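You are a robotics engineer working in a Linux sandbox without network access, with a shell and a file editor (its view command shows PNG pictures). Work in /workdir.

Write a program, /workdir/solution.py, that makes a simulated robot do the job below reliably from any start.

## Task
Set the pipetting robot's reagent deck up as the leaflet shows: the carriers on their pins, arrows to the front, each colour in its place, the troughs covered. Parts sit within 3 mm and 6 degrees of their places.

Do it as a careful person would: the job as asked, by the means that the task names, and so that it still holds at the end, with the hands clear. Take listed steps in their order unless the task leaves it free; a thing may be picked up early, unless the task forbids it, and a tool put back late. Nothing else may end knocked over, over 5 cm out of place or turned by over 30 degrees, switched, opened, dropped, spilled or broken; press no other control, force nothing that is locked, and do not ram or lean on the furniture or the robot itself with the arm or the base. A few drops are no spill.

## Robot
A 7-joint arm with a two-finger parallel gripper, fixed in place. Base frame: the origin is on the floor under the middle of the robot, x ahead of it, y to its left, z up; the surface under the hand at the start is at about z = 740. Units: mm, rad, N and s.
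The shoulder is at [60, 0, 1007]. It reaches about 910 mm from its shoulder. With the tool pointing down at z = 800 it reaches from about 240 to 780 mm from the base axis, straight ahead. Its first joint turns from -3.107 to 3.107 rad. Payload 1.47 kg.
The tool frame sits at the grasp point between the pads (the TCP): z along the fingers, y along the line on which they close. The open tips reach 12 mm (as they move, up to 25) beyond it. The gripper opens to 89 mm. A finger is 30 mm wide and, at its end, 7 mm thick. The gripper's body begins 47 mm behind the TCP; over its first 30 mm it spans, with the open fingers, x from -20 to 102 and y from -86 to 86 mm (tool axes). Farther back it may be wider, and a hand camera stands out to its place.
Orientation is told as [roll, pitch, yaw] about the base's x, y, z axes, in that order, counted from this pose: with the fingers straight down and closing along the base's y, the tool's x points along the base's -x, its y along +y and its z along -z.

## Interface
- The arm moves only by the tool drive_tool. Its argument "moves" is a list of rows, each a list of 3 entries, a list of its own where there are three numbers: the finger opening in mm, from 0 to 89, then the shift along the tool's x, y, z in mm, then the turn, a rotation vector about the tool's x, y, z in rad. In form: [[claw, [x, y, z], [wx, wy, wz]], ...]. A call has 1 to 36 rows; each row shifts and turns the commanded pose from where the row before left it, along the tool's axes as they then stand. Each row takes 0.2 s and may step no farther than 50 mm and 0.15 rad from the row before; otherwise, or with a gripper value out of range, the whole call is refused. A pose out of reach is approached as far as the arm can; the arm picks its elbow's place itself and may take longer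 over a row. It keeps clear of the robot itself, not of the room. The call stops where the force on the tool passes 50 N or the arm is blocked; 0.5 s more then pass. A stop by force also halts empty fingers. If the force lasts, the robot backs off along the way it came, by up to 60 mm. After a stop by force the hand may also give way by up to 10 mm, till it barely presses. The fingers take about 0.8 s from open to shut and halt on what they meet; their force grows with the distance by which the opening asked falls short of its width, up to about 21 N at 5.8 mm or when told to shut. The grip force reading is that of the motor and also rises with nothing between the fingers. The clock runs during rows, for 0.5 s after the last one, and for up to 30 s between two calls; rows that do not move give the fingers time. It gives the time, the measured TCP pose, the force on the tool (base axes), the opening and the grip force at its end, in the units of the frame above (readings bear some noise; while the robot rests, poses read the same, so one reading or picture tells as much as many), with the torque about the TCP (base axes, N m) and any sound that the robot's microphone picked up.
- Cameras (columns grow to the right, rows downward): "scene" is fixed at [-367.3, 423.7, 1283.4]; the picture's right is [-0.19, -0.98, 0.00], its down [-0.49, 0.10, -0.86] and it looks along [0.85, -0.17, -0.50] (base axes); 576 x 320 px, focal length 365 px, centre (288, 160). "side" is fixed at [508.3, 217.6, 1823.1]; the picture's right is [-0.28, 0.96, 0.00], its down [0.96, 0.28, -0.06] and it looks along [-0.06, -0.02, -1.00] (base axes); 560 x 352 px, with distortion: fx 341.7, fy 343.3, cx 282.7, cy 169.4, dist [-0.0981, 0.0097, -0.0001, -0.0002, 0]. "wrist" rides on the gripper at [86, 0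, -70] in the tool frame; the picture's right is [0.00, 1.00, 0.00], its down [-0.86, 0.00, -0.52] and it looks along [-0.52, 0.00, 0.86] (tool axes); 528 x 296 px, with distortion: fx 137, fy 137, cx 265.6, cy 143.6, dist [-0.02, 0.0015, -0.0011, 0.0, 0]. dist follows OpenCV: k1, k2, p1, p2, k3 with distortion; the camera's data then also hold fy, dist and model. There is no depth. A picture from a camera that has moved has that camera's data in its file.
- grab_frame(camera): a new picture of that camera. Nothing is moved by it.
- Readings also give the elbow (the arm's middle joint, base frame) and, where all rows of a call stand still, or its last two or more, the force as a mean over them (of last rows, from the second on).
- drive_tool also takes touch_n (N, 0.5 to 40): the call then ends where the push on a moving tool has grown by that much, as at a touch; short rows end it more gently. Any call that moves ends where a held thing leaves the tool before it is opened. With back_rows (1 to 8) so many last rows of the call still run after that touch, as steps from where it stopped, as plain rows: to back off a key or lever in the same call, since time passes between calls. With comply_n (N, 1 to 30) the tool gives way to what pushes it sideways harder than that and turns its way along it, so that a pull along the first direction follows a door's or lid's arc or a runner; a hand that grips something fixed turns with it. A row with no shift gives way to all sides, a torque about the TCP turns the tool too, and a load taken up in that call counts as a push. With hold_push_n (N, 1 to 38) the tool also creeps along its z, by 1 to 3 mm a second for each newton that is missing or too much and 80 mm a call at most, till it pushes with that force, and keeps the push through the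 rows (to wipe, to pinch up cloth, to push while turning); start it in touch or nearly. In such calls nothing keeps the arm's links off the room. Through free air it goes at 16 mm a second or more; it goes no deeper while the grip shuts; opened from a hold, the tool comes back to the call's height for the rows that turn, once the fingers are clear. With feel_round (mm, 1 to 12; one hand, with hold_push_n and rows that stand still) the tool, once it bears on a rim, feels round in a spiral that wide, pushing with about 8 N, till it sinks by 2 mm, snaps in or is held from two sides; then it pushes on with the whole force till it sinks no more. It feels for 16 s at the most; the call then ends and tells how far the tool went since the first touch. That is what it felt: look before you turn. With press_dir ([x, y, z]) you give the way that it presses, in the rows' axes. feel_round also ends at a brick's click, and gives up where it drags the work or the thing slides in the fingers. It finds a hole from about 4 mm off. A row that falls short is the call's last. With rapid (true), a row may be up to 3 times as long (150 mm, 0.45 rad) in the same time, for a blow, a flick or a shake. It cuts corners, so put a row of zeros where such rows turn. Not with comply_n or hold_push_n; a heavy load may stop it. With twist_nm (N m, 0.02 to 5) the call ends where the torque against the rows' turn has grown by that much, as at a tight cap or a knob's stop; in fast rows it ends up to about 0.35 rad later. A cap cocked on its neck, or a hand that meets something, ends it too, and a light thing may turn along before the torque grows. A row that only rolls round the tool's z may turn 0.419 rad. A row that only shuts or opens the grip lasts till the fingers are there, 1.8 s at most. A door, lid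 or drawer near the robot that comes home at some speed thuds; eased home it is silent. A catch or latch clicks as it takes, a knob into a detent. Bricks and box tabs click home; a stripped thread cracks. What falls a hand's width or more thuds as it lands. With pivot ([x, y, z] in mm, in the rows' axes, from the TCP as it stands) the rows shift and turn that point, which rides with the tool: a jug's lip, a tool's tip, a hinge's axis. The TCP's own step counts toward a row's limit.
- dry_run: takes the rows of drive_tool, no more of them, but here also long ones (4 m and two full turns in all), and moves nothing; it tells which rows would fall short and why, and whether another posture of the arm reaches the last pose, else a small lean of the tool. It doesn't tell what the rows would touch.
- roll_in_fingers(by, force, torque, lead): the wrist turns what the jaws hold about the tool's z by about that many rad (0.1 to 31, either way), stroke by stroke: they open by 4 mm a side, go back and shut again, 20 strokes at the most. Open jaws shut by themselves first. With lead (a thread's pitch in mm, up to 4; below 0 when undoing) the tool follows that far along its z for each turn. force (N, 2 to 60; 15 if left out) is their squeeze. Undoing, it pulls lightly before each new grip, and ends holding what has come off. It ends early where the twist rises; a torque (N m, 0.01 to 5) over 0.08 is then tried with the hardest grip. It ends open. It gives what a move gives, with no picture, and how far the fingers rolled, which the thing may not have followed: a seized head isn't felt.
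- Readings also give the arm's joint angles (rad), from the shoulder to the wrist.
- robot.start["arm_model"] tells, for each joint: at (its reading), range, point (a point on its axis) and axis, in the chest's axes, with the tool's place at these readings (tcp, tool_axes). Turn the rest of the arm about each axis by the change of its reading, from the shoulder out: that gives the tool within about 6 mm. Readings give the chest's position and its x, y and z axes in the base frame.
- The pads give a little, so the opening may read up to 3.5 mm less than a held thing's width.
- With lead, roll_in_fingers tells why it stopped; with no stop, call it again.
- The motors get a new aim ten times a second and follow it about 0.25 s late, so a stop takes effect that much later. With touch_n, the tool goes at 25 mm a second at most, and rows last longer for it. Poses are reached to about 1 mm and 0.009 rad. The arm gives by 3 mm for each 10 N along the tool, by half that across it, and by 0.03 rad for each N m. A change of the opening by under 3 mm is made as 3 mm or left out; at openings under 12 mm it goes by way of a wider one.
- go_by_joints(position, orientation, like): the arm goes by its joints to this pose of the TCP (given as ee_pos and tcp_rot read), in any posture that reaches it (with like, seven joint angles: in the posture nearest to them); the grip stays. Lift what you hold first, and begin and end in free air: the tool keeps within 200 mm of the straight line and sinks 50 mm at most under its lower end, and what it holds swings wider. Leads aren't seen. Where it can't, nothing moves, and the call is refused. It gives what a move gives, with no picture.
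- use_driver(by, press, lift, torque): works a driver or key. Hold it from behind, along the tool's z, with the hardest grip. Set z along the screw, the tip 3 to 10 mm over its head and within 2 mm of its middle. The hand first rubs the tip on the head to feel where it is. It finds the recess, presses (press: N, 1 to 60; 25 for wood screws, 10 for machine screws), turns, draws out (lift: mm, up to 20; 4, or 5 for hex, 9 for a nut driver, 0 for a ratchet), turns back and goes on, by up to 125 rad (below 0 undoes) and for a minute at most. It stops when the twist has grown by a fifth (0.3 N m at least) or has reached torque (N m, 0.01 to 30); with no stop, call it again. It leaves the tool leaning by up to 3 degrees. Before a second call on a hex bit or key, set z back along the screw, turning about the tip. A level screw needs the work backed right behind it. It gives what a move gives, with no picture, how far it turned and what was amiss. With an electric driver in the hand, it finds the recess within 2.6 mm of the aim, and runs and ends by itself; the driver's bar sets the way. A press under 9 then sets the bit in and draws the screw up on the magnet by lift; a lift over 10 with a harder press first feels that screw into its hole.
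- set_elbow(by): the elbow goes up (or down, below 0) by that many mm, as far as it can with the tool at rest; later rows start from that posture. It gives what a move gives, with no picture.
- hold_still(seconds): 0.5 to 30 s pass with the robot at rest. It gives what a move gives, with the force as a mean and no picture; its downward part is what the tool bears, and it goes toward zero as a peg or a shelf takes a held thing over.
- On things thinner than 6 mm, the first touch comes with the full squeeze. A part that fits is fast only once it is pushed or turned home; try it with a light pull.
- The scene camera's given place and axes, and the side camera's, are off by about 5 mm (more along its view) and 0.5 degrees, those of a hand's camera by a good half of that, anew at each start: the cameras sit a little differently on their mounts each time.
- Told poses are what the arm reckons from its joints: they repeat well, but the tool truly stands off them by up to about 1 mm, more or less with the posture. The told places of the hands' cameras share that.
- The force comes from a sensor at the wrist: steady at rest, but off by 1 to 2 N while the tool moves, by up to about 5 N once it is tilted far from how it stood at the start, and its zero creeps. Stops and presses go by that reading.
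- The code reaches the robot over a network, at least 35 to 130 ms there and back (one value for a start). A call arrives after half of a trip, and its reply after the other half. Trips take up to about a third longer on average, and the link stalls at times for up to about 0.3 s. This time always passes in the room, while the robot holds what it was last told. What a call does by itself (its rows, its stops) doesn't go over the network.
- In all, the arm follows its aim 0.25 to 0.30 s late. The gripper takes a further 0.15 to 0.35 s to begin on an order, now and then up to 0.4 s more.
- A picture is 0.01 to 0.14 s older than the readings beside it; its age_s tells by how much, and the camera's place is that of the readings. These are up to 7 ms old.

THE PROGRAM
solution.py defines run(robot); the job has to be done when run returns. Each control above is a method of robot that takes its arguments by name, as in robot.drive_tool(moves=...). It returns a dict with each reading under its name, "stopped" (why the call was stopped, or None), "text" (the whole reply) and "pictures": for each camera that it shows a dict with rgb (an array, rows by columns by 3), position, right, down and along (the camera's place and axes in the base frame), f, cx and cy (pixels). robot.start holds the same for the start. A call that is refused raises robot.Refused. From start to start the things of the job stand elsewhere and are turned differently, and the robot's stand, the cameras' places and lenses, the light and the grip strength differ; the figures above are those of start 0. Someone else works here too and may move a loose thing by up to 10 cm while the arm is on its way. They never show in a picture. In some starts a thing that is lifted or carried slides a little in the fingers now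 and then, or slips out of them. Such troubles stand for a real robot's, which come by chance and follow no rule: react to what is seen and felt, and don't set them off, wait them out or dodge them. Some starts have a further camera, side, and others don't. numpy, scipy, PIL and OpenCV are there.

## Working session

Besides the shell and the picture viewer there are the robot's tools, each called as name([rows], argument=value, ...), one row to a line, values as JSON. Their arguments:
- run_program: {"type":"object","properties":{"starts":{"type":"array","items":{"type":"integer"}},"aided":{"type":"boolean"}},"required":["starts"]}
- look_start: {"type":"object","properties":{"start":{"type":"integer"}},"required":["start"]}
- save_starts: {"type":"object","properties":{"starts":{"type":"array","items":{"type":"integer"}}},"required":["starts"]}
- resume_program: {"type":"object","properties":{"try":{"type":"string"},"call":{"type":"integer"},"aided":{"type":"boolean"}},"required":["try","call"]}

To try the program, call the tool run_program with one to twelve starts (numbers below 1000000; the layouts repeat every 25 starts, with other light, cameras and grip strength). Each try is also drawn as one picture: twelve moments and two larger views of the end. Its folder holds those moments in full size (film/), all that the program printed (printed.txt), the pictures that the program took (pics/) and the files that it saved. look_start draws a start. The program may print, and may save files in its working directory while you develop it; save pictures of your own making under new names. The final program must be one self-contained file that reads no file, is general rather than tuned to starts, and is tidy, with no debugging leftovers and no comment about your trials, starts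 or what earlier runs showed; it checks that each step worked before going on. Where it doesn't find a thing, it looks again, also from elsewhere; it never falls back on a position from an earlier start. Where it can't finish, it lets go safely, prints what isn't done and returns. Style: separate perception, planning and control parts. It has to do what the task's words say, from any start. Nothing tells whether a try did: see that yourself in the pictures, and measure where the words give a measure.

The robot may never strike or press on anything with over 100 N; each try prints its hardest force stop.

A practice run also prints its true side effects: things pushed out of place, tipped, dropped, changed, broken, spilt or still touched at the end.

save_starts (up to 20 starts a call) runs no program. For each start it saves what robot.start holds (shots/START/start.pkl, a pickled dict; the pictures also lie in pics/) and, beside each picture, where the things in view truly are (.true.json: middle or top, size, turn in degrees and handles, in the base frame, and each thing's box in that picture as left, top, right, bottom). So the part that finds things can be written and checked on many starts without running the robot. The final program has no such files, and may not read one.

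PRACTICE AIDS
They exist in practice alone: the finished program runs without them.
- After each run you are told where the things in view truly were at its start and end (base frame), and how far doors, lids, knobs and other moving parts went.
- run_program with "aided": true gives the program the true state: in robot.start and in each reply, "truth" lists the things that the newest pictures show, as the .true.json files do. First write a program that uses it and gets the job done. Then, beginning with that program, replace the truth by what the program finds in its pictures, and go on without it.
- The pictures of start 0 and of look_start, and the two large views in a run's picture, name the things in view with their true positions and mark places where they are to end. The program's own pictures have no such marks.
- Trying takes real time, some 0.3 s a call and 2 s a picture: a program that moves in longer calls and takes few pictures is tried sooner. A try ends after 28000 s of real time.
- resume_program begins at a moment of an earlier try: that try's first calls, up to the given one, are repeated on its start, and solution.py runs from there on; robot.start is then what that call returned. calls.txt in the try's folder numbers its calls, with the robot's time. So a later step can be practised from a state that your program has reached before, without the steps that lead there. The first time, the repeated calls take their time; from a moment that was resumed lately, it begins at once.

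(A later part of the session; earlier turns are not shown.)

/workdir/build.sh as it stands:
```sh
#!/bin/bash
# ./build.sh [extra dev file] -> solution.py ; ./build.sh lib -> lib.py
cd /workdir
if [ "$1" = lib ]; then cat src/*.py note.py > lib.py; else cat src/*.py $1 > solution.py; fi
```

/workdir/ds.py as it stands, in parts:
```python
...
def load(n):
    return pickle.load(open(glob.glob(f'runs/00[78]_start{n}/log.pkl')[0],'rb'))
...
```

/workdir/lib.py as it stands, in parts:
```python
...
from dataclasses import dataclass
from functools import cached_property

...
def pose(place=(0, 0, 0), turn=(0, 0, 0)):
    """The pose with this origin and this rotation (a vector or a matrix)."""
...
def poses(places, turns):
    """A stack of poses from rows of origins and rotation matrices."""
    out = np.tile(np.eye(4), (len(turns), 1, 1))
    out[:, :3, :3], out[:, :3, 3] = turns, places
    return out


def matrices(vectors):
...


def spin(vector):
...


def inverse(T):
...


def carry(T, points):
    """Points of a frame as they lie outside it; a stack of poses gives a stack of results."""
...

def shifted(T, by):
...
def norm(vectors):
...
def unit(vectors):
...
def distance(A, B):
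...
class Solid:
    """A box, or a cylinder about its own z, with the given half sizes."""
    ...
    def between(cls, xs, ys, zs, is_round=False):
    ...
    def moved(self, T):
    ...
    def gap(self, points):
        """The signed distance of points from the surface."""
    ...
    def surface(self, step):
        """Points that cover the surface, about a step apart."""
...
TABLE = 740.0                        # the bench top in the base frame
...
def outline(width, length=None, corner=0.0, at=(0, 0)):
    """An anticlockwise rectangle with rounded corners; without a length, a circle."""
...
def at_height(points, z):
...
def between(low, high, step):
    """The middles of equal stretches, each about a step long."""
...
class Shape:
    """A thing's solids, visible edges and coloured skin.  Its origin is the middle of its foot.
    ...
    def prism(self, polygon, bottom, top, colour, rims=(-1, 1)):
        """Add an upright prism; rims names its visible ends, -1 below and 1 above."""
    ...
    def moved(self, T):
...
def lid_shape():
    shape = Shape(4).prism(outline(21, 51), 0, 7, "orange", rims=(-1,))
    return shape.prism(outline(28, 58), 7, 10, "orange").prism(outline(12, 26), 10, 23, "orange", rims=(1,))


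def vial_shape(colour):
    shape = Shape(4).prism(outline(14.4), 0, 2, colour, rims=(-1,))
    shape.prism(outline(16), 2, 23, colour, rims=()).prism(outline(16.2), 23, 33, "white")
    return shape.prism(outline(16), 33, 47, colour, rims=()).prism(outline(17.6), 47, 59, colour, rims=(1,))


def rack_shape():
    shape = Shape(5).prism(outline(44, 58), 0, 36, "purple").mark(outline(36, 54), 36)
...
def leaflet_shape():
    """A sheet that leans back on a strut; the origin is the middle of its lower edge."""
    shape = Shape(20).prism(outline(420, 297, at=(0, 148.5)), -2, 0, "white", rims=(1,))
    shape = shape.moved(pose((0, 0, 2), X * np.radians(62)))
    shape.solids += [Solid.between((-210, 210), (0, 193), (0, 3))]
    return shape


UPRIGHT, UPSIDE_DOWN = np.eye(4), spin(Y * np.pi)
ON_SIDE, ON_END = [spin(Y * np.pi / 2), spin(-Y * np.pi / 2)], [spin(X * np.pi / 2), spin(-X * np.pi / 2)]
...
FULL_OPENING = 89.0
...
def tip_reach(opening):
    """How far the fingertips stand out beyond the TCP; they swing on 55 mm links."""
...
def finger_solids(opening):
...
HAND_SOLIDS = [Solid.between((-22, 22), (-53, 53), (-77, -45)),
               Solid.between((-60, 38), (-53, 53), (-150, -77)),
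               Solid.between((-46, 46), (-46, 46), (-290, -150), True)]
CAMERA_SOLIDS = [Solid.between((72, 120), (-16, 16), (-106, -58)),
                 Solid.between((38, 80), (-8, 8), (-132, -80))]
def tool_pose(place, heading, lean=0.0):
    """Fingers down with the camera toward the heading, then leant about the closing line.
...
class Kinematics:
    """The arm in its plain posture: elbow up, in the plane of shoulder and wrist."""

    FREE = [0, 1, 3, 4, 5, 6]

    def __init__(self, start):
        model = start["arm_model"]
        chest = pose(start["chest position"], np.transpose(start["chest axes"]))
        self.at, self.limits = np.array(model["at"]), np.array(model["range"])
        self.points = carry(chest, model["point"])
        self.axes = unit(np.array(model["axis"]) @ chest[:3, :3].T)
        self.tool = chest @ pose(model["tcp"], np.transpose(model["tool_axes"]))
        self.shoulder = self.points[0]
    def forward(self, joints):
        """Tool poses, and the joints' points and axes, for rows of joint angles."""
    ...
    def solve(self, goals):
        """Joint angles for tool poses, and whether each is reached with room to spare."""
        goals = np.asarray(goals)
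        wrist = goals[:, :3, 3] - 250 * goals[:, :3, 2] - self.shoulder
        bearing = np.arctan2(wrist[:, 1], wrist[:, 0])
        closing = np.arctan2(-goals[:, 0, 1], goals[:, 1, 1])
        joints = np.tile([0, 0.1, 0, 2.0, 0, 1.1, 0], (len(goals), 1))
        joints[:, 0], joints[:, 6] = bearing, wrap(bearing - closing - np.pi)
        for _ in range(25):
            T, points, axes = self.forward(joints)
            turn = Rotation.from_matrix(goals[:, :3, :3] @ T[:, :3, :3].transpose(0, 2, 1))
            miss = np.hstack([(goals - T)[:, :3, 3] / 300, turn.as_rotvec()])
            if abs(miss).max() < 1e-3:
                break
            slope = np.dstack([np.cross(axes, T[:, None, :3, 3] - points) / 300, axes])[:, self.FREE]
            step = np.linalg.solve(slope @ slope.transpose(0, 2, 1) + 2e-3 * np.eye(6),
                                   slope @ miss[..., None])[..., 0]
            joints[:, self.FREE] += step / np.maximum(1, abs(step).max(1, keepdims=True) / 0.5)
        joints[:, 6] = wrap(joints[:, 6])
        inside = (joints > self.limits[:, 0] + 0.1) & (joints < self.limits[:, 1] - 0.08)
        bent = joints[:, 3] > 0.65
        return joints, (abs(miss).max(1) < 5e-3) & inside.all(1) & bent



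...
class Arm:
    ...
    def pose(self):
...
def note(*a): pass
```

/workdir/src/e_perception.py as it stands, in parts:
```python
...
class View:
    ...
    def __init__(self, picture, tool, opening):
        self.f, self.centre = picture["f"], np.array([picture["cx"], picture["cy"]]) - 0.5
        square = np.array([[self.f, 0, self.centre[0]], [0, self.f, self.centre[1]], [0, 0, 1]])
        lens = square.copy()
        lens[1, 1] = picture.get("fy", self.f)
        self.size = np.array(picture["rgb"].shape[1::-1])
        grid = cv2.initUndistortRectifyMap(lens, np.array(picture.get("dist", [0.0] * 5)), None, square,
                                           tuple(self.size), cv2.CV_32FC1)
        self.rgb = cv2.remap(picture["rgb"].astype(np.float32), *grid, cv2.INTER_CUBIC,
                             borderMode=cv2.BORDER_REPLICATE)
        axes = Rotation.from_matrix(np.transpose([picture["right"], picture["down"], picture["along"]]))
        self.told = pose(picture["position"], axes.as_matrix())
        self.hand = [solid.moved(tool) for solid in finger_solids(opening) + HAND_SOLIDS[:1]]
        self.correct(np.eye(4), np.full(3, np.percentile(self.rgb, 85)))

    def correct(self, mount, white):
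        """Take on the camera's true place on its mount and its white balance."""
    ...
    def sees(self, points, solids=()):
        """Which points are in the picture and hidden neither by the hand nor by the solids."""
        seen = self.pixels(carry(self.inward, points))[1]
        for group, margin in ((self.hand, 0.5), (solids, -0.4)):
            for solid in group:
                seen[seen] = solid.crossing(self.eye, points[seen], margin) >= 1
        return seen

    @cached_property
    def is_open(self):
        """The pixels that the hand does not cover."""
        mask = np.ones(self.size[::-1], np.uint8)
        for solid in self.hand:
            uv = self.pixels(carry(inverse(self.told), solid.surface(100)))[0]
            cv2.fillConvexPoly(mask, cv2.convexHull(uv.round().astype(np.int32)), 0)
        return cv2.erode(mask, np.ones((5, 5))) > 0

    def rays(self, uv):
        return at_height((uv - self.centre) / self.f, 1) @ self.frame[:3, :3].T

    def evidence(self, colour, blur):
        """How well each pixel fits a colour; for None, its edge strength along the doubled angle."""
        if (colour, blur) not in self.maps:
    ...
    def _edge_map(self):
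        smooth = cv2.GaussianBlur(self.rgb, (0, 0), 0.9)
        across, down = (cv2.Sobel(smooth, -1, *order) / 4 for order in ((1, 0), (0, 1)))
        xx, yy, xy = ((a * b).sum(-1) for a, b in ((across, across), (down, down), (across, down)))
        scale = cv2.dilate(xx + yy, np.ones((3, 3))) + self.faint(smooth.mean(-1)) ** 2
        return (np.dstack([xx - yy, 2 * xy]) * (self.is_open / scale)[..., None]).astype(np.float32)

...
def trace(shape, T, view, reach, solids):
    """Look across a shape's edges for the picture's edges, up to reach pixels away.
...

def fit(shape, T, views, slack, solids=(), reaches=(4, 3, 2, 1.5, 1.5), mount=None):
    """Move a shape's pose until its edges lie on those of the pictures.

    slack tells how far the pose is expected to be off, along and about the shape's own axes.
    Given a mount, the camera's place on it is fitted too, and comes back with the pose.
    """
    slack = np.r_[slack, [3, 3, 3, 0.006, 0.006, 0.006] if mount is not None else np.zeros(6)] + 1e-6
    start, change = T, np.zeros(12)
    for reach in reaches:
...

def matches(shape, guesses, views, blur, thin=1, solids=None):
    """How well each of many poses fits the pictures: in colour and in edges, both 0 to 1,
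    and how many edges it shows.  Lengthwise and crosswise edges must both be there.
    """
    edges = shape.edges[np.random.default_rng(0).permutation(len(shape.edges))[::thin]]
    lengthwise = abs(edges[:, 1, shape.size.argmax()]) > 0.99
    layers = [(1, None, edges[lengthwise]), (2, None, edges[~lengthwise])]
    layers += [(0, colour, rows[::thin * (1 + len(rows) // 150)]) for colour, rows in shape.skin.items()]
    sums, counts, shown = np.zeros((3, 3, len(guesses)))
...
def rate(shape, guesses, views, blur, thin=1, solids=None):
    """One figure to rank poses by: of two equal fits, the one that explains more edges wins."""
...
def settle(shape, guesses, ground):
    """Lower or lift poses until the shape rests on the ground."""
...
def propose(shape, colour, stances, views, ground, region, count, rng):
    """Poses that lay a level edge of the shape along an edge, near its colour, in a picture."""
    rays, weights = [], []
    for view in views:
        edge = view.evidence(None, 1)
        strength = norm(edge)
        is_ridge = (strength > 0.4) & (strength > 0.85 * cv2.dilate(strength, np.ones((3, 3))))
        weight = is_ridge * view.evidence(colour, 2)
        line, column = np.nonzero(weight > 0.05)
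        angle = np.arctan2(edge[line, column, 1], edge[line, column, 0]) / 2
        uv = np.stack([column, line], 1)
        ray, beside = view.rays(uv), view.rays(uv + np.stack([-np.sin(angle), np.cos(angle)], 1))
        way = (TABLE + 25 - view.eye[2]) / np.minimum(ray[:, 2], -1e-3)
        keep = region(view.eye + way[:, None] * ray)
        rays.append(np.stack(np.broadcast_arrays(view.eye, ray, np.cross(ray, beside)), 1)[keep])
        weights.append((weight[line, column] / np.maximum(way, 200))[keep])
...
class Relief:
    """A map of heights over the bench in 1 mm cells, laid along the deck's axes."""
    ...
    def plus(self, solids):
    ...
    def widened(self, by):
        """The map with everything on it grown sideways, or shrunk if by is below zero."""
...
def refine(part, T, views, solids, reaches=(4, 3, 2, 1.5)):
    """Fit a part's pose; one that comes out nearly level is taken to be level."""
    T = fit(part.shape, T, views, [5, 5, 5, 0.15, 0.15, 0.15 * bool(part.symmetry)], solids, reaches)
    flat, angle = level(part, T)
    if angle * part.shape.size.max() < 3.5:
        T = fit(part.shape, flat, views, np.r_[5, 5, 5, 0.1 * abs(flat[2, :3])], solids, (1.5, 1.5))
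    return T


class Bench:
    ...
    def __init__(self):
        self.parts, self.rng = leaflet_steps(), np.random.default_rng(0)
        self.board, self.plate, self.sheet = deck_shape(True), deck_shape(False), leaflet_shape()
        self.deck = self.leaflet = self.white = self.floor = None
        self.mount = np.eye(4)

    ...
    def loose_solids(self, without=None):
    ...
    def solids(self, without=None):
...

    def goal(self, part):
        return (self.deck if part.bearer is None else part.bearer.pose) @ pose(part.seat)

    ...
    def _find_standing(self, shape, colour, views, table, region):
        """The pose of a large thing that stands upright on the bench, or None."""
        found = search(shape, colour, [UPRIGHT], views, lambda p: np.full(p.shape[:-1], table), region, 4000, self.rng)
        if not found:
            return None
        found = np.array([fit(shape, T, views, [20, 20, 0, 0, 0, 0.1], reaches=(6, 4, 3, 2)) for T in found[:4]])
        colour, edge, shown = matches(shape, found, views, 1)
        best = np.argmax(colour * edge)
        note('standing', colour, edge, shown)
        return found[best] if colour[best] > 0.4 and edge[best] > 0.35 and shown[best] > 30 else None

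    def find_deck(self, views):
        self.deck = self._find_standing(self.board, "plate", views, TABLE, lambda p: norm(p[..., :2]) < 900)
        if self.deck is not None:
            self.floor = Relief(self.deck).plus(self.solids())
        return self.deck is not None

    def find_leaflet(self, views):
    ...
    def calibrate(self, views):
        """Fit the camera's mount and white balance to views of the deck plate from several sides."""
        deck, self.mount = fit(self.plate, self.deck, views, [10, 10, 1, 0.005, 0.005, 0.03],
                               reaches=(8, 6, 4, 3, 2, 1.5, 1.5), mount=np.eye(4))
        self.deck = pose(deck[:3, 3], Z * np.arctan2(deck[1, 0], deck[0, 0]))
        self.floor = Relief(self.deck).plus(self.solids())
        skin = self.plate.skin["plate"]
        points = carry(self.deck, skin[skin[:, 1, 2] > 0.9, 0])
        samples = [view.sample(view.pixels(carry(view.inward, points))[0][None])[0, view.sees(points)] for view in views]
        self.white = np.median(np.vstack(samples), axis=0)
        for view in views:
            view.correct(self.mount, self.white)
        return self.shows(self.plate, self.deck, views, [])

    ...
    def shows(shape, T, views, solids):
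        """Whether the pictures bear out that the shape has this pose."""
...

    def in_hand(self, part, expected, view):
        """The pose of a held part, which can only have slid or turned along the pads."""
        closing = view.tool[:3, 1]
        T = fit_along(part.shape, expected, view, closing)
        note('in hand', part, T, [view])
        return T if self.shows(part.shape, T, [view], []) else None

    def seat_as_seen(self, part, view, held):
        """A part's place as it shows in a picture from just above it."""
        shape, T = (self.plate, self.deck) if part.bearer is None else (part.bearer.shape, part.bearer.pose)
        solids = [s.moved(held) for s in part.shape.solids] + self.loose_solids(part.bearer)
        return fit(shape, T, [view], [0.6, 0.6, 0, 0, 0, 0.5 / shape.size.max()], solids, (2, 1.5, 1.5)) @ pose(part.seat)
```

```bash
cd /workdir && python - <<'E'
s=open('src/e_perception.py').read()
# fit in given axes
a=s.index('def fit(');b=s.index('def matches(')
s=s[:a]+'''def fit(shape, start, views, slack, solids=(), reaches=(4, 3, 2, 1.5), axes=np.eye(3), mount=None):
    """Move a shape's pose until its edges lie on those of the pictures.

    slack tells how far the pose is expected to be off, along and about the given axes.
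    Given a mount, the camera's place on it is fitted too, and comes back with the pose.
    """
    slack = np.r_[slack, np.repeat([3, 0.006], 3) * (mount is not None)] + 1e-6
    T, middle, change = start, carry(start, shape.middle), np.zeros(12)
    for reach in reaches:
        rows, offsets, weights = [], [], []
        for view in views:
            points, slope, offset, weight = trace(shape, T, view, reach, list(solids))
            lever, outward = (carry(view.frame, points) - middle) @ axes, slope @ view.inward[:3, :3] @ axes
            rows.append(np.hstack([outward, np.cross(lever, outward), -slope, -np.cross(points, slope)]))
            offsets.append(offset)
            weights.append(weight)
        rows, offsets, weights = np.vstack(rows), np.concatenate(offsets), np.concatenate(weights)
        step = np.zeros(12)
        for scale in reach * np.array([1, 0.5, 0.3, 0.3]):
            pull = rows.T * (weights / (1 + ((offsets - rows @ step) / scale) ** 2))
            step = np.linalg.solve(pull @ rows + np.diag(slack ** -2), pull @ offsets - change / slack ** 2)
        change += step
        T = pose(middle + axes @ change[:3], axes @ change[3:6]) @ shifted(start, -middle)
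        if mount is not None:
            for view in views:
                view.correct(mount @ pose(change[6:9], change[9:]), view.white)
    return T if mount is None else (T, mount @ pose(change[6:9], change[9:]))


'''+s[b:]
s=s.replace("[5, 5, 5, 0.15, 0.15, 0.15 * bool(part.symmetry)], solids, reaches)","[5, 5, 5, 0.15, 0.15, 0.15 * bool(part.symmetry)], solids, reaches, T[:3, :3])")
s=s.replace("np.r_[5, 5, 5, 0.1 * abs(flat[2, :3])]","[5, 5, 5, 0, 0, 0.1 * (part.symmetry > 0 or abs(flat[2, 2]) < 0.5)]")
s=s.replace("* (self.is_open / scale)[..., None])","/ scale[..., None])").replace("weight = is_ridge * view.evidence(colour, 2)","weight = (is_ridge & view.is_open) * view.evidence(colour, 2)")
s=s.replace("        self.hand = [solid","        self.tool, self.hand = tool, [solid")
a=s.index('    def in_hand(');b=s.index('    def seat_as_seen(')
s=s[:a]+'''    def in_hand(self, part, expected, view):
        """The pose of a held part, which can only have slid or turned along the pads; None if unseen."""
        shape, tool = part.shape, view.tool
        slides = np.array(list(itertools.product(range(-12, 13, 3), range(-4, 21, 4), np.arange(-8, 9) * 0.06)))
        pad = tool @ pose((0, 0, 12))
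        guesses = pad @ poses(slides[:, [0, 0, 1]] * [1, 0, 1], matrices(np.outer(slides[:, 2], Y))) @ inverse(pad) @ expected
        guesses = guesses[np.argsort(-rate(shape, guesses, [view], 2, 2, []))[:4]]
        fitted = [fit(shape, expected, [view], [1, 0.1, 1, 0.002, 0.015, 0.002], (), (3, 2, 1.5), tool[:3, :3])]
        fitted += [fit(shape, T, [view], [4, 0.1, 4, 0.002, 0.1, 0.002], (), (4, 3, 2, 1.5), tool[:3, :3])
                   for T in [expected, *guesses]]
        scores = np.array([rate(shape, T[None], [view], 0.7, 1, [s.moved(T) for s in shape.solids])[0] for T in fitted])
        T = fitted[0 if scores[0] > 0.88 * scores.max() else scores.argmax()]
        note('in hand', part, T, [view], expected, scores)
        return T if self.shows(shape, T, [view], []) else None

'''+s[b:]
s=s.replace("colour[best] > 0.4 and edge[best] > 0.35 and shown[best] > 30","colour[best] > 0.35 and edge[best] > 0.3 and shown[best] > 40")
open('src/e_perception.py','w').write(s)

s=open('src/c_kit.py').read()
s=s.replace("Shape(20).prism(outline(420","Shape(10).prism(outline(420")
s=s.replace('''    return shape.prism(outline(28, 58), 7, 10, "orange").prism(outline(12, 26), 10, 23, "orange", rims=(1,))
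''','''    shape.prism(outline(28, 58), 7, 10, "orange").prism(outline(12, 26), 10, 23, "orange", rims=(1,))
    shape.holds = shape.solids[1:]
    return shape
''')
s=s.replace('''    return shape.prism(outline(16), 33, 47, colour, rims=()).prism(outline(17.6), 47, 59, colour, rims=(1,))
''','''    shape.prism(outline(16), 33, 47, colour, rims=()).prism(outline(17.6), 47, 59, colour, rims=(1,))
    shape.holds = [Solid.between((-8.8, 8.8), (-8.8, 8.8), (2, 59), True)]
    return shape
''')
s=s.replace('''    @cached_property
    def hull(self):''','''    @cached_property
    def holds(self):
        """The solids by which the thing may be gripped."""
        return self.solids[:1]

    @cached_property
    def hull(self):''')
open('src/c_kit.py','w').write(s)
s=open('src/a_head.py').read()
s=s.replace("import cached_property","import cache, cached_property");open('src/a_head.py','w').write(s)
s=open('src/d_body.py').read()
s=s.replace("(-290, -150), True","(-380, -150), True").replace("self.limits[:, 0] + 0.1) & (joints < self.limits[:, 1] - 0.08)","self.limits[:, 0] + self.SPARE) & (joints < self.limits[:, 1] - self.SPARE)")
s=s.replace("    FREE = [0, 1, 3, 4, 5, 6]\n","    FREE, SPARE = [0, 1, 3, 4, 5, 6], np.array([0.1] * 6 + [0.2])\n")
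open('src/d_body.py','w').write(s)
E
cat > src/f_planning.py <<'E'


# ======================================================================== planning

MARGINS = (1, 3, 6, 12, 24)                                # steps of clearance round the hand
TIGHTNESS = np.array([np.inf, 1.6, 0.5, 0.15, 0.03, 0])    # the cost of keeping so many of them
PLAY = 10.0                # how much wider than a part the fingers open
APPROACH = 60.0            # the straight way in to a grip, and out of it
TRAVEL = 85.0              # the least height above the bench for travelling
MOST_LEAN = 1.1


@cache
def hand_points(opening):
    fingers = [solid.surface(6 if solid.radius < 30 else 12) for solid in finger_solids(opening)]
    body = [Solid(s.frame, s.half + 4, s.is_round).surface(14 if s.radius < 100 else 28)
            for s in HAND_SOLIDS + CAMERA_SOLIDS]
    return np.vstack(fingers + body)


def gripping_points(width, opening):
    """The hand's surface with the fingers open, and the fingertips as they stand when shut."""
    shut = hand_points(width)
    return np.vstack([hand_points(opening), shut[shut[:, 2] > tip_reach(width) - 1]])


class Room:
    """The free space over the bench.  Away from the board and the parts, things that are
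    no business of this job may stand; the hand is kept above the height of those.
    """

    def __init__(self, bench, without=None):
        table = bench.deck[2, 3]
        bare = Relief(bench.deck)
        self.things = bare.plus(bench.loose_solids(without))
        known = bench.floor.plus([s for part in bench.parts if part.pose is not None for s in part.solids])
        away = cv2.distanceTransform((known.heights < table + 1).astype(np.uint8), cv2.DIST_L2, 5)
        strange = table + np.select([away > 130, away > 72], [150, 105], 0).astype(np.float32)
        if bench.leaflet is None:
            strange[:, 150 - Relief.CORNER[1]:] = table + 280
        self.layers = []
        for margin in MARGINS:
            things = self.things.widened(margin).heights
            layer = np.maximum(bench.floor_within(margin).heights + 1.5, things + 0.7 * margin * (things > table))
            self.layers.append(np.maximum(layer, strange) if margin > 1 else layer)
        self.layers = np.dstack(self.layers)

    def clearance(self, tools, points):
        """How many of the margins the points keep, for each of a stack of tool poses."""
        spots = carry(tools, points)
        cells = self.things.cells(spots)
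        return (spots[..., 2:] > self.layers[cells[..., 0], cells[..., 1]]).all(1).sum(1)


@dataclass
class Grips:
    """Ways to hold a part: tool poses in the part's frame, the widths held and how poor each is."""
    tools: np.ndarray
    widths: np.ndarray
    costs: np.ndarray


def grips_on(hold, side):
    """Grips that close on a solid along the x axis of a side: all round it, at several depths."""
    half = abs(hold.half @ side[:3, :3])
    across = [0] if hold.is_round else between(-half[1], half[1], 1.5)
    face = np.array(list(itertools.product([0], across, between(-half[2], half[2], 1.5))))
    for pitch in np.arange(24) * np.pi / 12 if half[0] < 32 else ():
        frame = spin(X * pitch) @ tool_pose((0, 0, 0), np.pi / 2)
        x, _, z = carry(inverse(frame), face).T
        for shift in (0, -6, 6, -13, 13, -30, 30, -50, 50, -70, 70):
            under = z[abs(x - shift) < 13]
            for tip in under.min() + np.array([6, 8.5, 11, 14, 17, 21, 26, 32]) if len(under) else ():
                area = ((under < tip) & (under > tip - 35)).sum() * (20 if hold.is_round else 2.25)
                if area > 70 and tip < under.max() + 14 and abs(shift) <= x.max() + 1:
                    tool = hold.frame @ side @ frame @ pose((shift, 0, tip - tip_reach(2 * half[0])))
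                    yield tool, 2 * half[0], 120 / area + 0.004 * abs(shift)


@cache
def all_grips(part):
    sides = [spin(Z * turn) for turn in np.arange(4 // (part.symmetry or 4)) * np.pi / 2]
    sides += ON_SIDE[::part.symmetry] if part.symmetry else []
    found = [grip for hold in part.shape.holds for side in sides for grip in grips_on(hold, side)]
    return Grips(*map(np.array, zip(*found)))


def fits_hand(part, tool, width):
    """Whether the part, so held, touches nothing but the pads."""
    points = carry(inverse(tool), part.shape.hull)
    knuckles = Solid.between((-15, 15), (-45, 45), (-60, tip_reach(width) - 46))
    return (min(solid.gap(points).min() for solid in finger_solids(width + 3) + [knuckles]) > 1.2
            and min(solid.gap(points).min() for solid in HAND_SOLIDS + CAMERA_SOLIDS) > 5)


def twins(part):
    """The turns about a part's z axis that leave it looking the same."""
    count = part.symmetry or 24
    return poses((0, 0, 0), matrices(np.outer(np.arange(count) * 2 * np.pi / count, Z)))


def lean_of(tools):
    return np.arccos(np.clip(-tools[..., 2, 2], -1, 1))


@dataclass
class Transfer:
    """One move of a part: how it is gripped and where it is put."""
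    width: float
    target: np.ndarray          # the part's pose when it is put down
    is_seat: bool               # whether that is its place, or only a spot to grip it anew
    grip: np.ndarray = None     # the tool in the part's frame, once the fingers are shut
    pick: np.ndarray = None     # the tool's pose for the grip
    opening: float = None


class Planner:
    def __init__(self, kinematics, bench, camera):
        self.kinematics, self.bench, self.camera = kinematics, bench, camera

    def bearing(self, point):
        return np.arctan2(*(point - self.kinematics.shoulder)[1::-1])

    def strain(self, tools):
        """The cost of the arm's posture at each tool pose; inf out of reach."""
        joints, reached = self.kinematics.solve(tools)
        cost = np.maximum(0, 1 - joints[:, 3]) + 0.01 * joints[:, 6] ** 2 + 0.5 * (abs(joints[:, 6]) > 2.65)
        return np.where(reached, cost, np.inf)

    def viewpoint(self, room, points, reach, turn, lean, taken=()):
        """A free pose from which the camera sees the points: about this far off, turned from the
        arm's bearing and leant as wished, and from another side than the views already taken.
        """
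        target = points.mean(0)
        wishes = np.array(list(itertools.product((1, 1.25, 1.6), np.arange(-8, 8) * np.pi / 8,
                                                 lean + np.array([0, -0.25, 0.25, -0.5, 0.5]))))
        tools = np.array([tool_pose(target, self.bearing(target) + turn + more, leant) for _, more, leant in wishes])
        sights = tools[:, :3, :3] @ self.camera[:3, :3] @ unit(np.array([0, -0.33, 1]))
        eyes = target - reach * wishes[:, :1] * sights
        tools[:, :3, 3] = eyes - tools[:, :3, :3] @ self.camera[:3, 3]
        tools[:, 2, 3] = np.maximum(tools[:, 2, 3], self.bench.deck[2, 3] + TRAVEL + 15)
        lines = points + np.linspace(0.05, 0.9, 18)[:, None, None, None] * (eyes[:, None] - points)
        cost = 2 * (room.things(lines) > lines[..., 2]).any(0).mean(1)
        cost += 1.5 * (wishes[:, 0] - 1) + 0.3 * abs(wishes[:, 1]) + 0.8 * abs(wishes[:, 2] - lean)
        for view in taken:
            cost += 2.5 * np.maximum(0, 0.6 - norm(sights - unit(target - view.eye)))
        cost += self.strain(tools) + np.where(room.clearance(tools, hand_points(FULL_OPENING)) < 5, np.inf, 0)
        return tools[cost.argmin()] if np.isfinite(cost.min()) else None

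    def route(self, room, start, goal, points):
        """A path for the tool: straight up, across in an arc of the joints, and straight down."""
        best, most = None, 1
        for height, detour in itertools.product((0, 25, 55, 95, 150, 220), ((), (0,), (1,), (0, 1))):
            least = self.bench.deck[2, 3] + TRAVEL + height
            ends = [shifted(T, Z * max(0, least - carry(T, points)[:, 2].min())) for T in (start, goal)]
            vias = [shifted(T, -self.bench.deck[:3, 1] * max(0, (inverse(self.bench.deck) @ T)[1, 3] + 20)) for T in ends]
            stops = np.array([ends[0]] + [vias[i] for i in detour] + [ends[1]])
            joints, reached = self.kinematics.solve(stops)
            if not reached[1:].all():
                continue
            path = [stops[0]]
            for (a, b), (first, last) in zip(itertools.pairwise(joints), itertools.pairwise(stops)):
                shares = between(0, 1, 1 / max(1, distance(first, last) / 30, abs(b - a).max() / 0.11))
                arc = self.kinematics.forward(a + shares[:, None] * (b - a))[0]
                arc[:, 2, 3] = first[2, 3] + shares * (last[2, 3] - first[2, 3])
                path += [*arc, last]
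            clearance = room.clearance(np.array(path), points).min()
            if clearance > most:
                best, most = path + [goal], clearance
            if most == len(MARGINS):
                break
        return best

    def _handling(self, room, part, T, grips, wanted, twist=0.0):
        """For each wanted grip the cost of using it on the part at pose T, and the best tool pose.

        With a twist the hand comes in turned about the vertical, and the fingers swing the part in line.
        """
        tools = T @ twins(part) @ grips.tools[:, None]
        tools[..., :3, :3] = spin(Z * twist)[:3, :3] @ tools[..., :3, :3]
        costs = np.full(tools.shape[:2], np.inf)
        for width in np.unique(grips.widths[wanted]):
            points = gripping_points(width, opening_for(width, twist))
            tips = np.array(list(itertools.product((-15, 15), (-width / 2 - 5, width / 2 + 5), [tip_reach(width)])))
            family, twin = np.nonzero((wanted & (grips.widths == width))[:, None] & (lean_of(tools) < MOST_LEAN))
            keep = room.clearance(tools[family, twin], tips) > 0
            family, twin = family[keep], twin[keep]
            keep = np.isin(family, [i for i in set(family) if fits_hand(part, grips.tools[i], width)])
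            family, twin = family[keep], twin[keep]
            if len(family):
                chosen = tools[family, twin]
                clearance = np.min([room.clearance(chosen @ pose((0, 0, -back)), points)
                                    for back in (0, APPROACH / 2, APPROACH)], axis=0)
                if twist:
                    swung = chosen @ np.linalg.inv(grips.tools[family]) @ pose((0, 0, 0))
                    swung[:, 2, 3] += 3
                    clearance = np.minimum(clearance, room.clearance(swung, part.shape.corners) * 5)
                lever = norm((carry(chosen, (0, 0, 12)) - carry(T, part.shape.middle))[:, :2])
                costs[family, twin] = (TIGHTNESS[clearance] + self.strain(chosen)
                                       + 0.7 * lean_of(chosen) ** 2 + (lever / 70) ** 2)
        return costs.min(1), tools[np.arange(len(tools)), costs.argmin(1)]

    def _parkings(self, room, part, stance):
        """For each of several headings, the best free and level spot for the part in a stance."""
        deck, floor = self.bench.deck, self.bench.floor
        is_free = (room.things.heights < deck[2, 3] + 1) & (floor.heights > deck[2, 3] + 1)
        is_free &= floor.widened(1).heights == floor.widened(-1).heights
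        space = Relief(deck, cv2.distanceTransform(is_free.astype(np.uint8), cv2.DIST_L2, 5))
        spots = carry(deck, at_height(np.mgrid[-390:400:15, -120:100:15].reshape(2, -1).T, 0))
        comfort = abs(norm((spots - self.kinematics.shoulder)[:, :2]) - 470)
        for heading in np.arange(12 // (part.symmetry or 12)) * np.pi / 6:
            turn = (deck @ spin(Z * heading) @ stance)[:3, :3]
            places = poses(spots - turn @ part.shape.middle, np.tile(turn, (len(spots), 1, 1)))
            free = space(carry(places, part.shape.corners)).min(1)
            best = np.argmax(np.minimum(free, 55) - 0.1 * comfort - 100 * (free < 10))
            if free[best] >= 10:
                yield settle(part.shape, places[[best]], floor)[0]

    def _destination(self, room, part, grips, taking, may_seat):
        """The best grip and where to go with it, given each grip's cost of taking the part.

        A spot on the way is judged together with the best next move from there.
        """
        every = all_grips(part)
        goal, usable = self.bench.goal(part), np.isfinite(taking)
        cost, tools = self._handling(room, part, goal, grips, usable & may_seat)
        cost = taking + 2 * cost
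        options = [(cost.min(), cost.argmin(), tools, True)]
        if 2 * (cost - taking)[usable].min(initial=np.inf) > 0 and cost.min() - taking.min() > 2.5:
            seating = every.costs + 2 * self._handling(room, part, goal, every, np.isfinite(every.costs))[0]
            righting = every.costs + 1.5 + 2 * lean_of(every.tools) ** 2
            for stance in [UPRIGHT] + ON_END[::part.symmetry or 2] + ON_SIDE[::part.symmetry or 2]:
                onward = seating if stance is UPRIGHT else np.minimum(seating, righting)
                for spot in self._parkings(room, part, stance):
                    cost, tools = self._handling(room, part, spot, grips, usable)
                    if np.isfinite(cost.min()):
                        wanted = np.isfinite(onward) & (lean_of(every.tools) < MOST_LEAN)
                        later = (onward + self._handling(room, part, spot, every, wanted)[0]).min()
                        cost = taking + cost + min(later, 20)
                        options.append((cost.min(), cost.argmin(), tools, False))
                if len(options) > 1 and min(option[0] for option in options[1:]) < 20:
                    break
        cost, index, tools, is_seat = min(options, key=lambda option: option[0])
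        note('destination', part, [round(o[0], 2) for o in options], is_seat)
        if np.isfinite(cost):
            return index, Transfer(grips.widths[index], tools[index] @ inverse(grips.tools[index]), is_seat)
        return None, None

    def transfer(self, room, part, may_seat=True):
        """Plan the next move of a part that lies on the bench; None if there is no way."""
        grips = all_grips(part)
        everything = np.isfinite(grips.costs)
        tries = [(0.0, *self._handling(room, part, part.pose, grips, everything))]
        if part.symmetry and (tries[0][1] + grips.costs).min() > 3:
            tries += [(twist, *self._handling(room, part, part.pose, grips, everything, twist))
                      for twist in (-0.25, 0.25, -0.5, 0.5)]
        twist, taking, picks = min(tries, key=lambda t: (t[1] + grips.costs).min() + 3 * abs(t[0]))
        if not np.isfinite(taking.min()):
            return None
        index, plan = self._destination(room, part, grips, taking + grips.costs, may_seat)
        if plan is not None:
            plan.pick, plan.opening = picks[index], opening_for(plan.width, twist)
            plan.grip = grips.tools[index]
            note('transfer', part, plan, twist, taking[index], grips.costs[index])
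        return plan

    def put_down(self, room, part, plan, may_seat=True):
        """Plan anew where a held part goes, after it has shifted in the fingers; None if nowhere."""
        held = Grips(plan.grip[None], np.array([plan.width]), np.zeros(1))
        new = self._destination(room, part, held, held.costs, may_seat)[1]
        if new is not None:
            new.grip, new.opening = plan.grip, opening_for(plan.width)
        return new

    def can_hold(self, room, tool, width):
        points = gripping_points(width, opening_for(width))
        return room.clearance(tool[None], points)[0] > 0 and np.isfinite(self.strain(tool[None])[0])


def opening_for(width, twist=0.0):
    return min(FULL_OPENING, (width + 34 * abs(np.sin(twist))) / np.cos(twist) + PLAY)
E
python - <<'E'
s=open('/workdir/src/e_perception.py').read()
s=s.replace('''    def goal(self, part):''','''    def floor_within(self, margin):
        """The highest point of the bench and the deck within the margin of each spot."""
        if margin not in self.wide_floors:
            self.wide_floors[margin] = self.floor.widened(margin)
        return self.wide_floors[margin]

    def _lay_deck(self, deck):
        self.deck, self.wide_floors = deck, {}
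        self.floor = Relief(deck).plus([solid.moved(deck) for solid in self.board.solids])

    def goal(self, part):''')
s=s.replace('''        self.deck = self._find_standing(self.board, "plate", views, TABLE, lambda p: norm(p[..., :2]) < 900)
        if self.deck is not None:
            self.floor = Relief(self.deck).plus(self.solids())
        return self.deck is not None
''','''        deck = self._find_standing(self.board, "plate", views, TABLE, lambda p: norm(p[..., :2]) < 900)
        if deck is not None:
            self._lay_deck(deck)
        return deck is not None
''')
s=s.replace('''        self.deck = pose(deck[:3, 3], Z * np.arctan2(deck[1, 0], deck[0, 0]))
        self.floor = Relief(self.deck).plus(self.solids())
''','''        self._lay_deck(pose(deck[:3, 3], Z * np.arctan2(deck[1, 0], deck[0, 0])))
''').replace("self.white = self.floor = None","self.white = self.floor = self.wide_floors = None")
open('/workdir/src/e_perception.py','w').write(s)
E
./build.sh lib
cat > p1.py <<'E'
"""plan the whole job from the true layout"""
from ds import *
import lib,time,sys,json
np.set_printoptions(precision=2,suppress=True,linewidth=170)
def layout(n):
    st=pickle.load(open(f'shots/{n}/start.pkl','rb'));th={}
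    for f in glob.glob(f'shots/{n}/**/*.true.json',recursive=True):
        j=json.load(open(f));j=j['things'] if isinstance(j,dict) and 'things' in j else j
        for t in j: th[t['name'],tuple(t['centre'])]=t
    return st,list(th.values())
if __name__=='__main__':
    st,th=layout(0);print(th[:2],st.keys())
E
python p1.py; cat tab.py
```

```text
[{'name': 'deck plate', 'centre': [421.0, 251.0, 761.0], 'size': [250.0, 200.0, 27.0], 'yaw': -45.0, 'tilt': 0, 'foot_top_z': [748.0, 775.0], 'box': [238, 147, 353, 218]}, {'name': 'trough carrier', 'centre': [163.0, 509.0, 758.0], 'size': [40.0, 174.0, 20.0], 'yaw': -45.0, 'tilt': 0, 'foot_top_z': [748.0, 768.0], 'box': [156, 237, 235, 295]}] dict_keys(['stopped', 'text', 'time_s', 'ee_pos', 'tcp_rot', 'force', 'wrist_torque', 'gripper_width', 'finger_force', 'joint angles', 'elbow', 'chest position', 'chest axes', 'pictures', 'arm_model'])
import json,glob,numpy as np,pickle
for s in range(25):
    T={}
    things=[]
    for f in glob.glob(f'shots/{s}/pics/*.true.json'):
        for t in json.load(open(f))['things']:
            k=(t['name'],tuple(t['centre']))
            if k not in T: T[k]=t
    d=pickle.load(open(f'shots/{s}/start.pkl','rb'))
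    dp=[t for t in T.values() if t['name']=='deck plate'][0]
    a=np.radians(dp['yaw']);R=np.array([[np.cos(a),-np.sin(a)],[np.sin(a),np.cos(a)]])
    c=np.array(dp['centre'][:2])
    loc=lambda p:np.round((np.array(p[:2])-c)@R).astype(int).tolist()
    print(f'== {s} deck',dp['centre'],dp['yaw'],'robot@',loc([60,0]),'ee',d['ee_pos'],d['tcp_rot'],list(d['pictures']), 'chest',d['chest position'])
    o=[]
    for t in sorted(T.values(),key=lambda t:t['name']):
        if t['name'] in('deck plate','teal lab t-shirt'):continue
        o.append(f"{t['name'].split()[-1] if 'carrier' not in t['name'] else t['name'][:4]+'C'}{loc(t['centre'])}z{t['foot_top_z'][0]:.0f} y{(t['yaw']-dp['yaw']+180)%360-180:.0f}"+(f" TILT{t['tilt']}" if t['tilt'] else ''))
    print('   ','; '.join(o))
```

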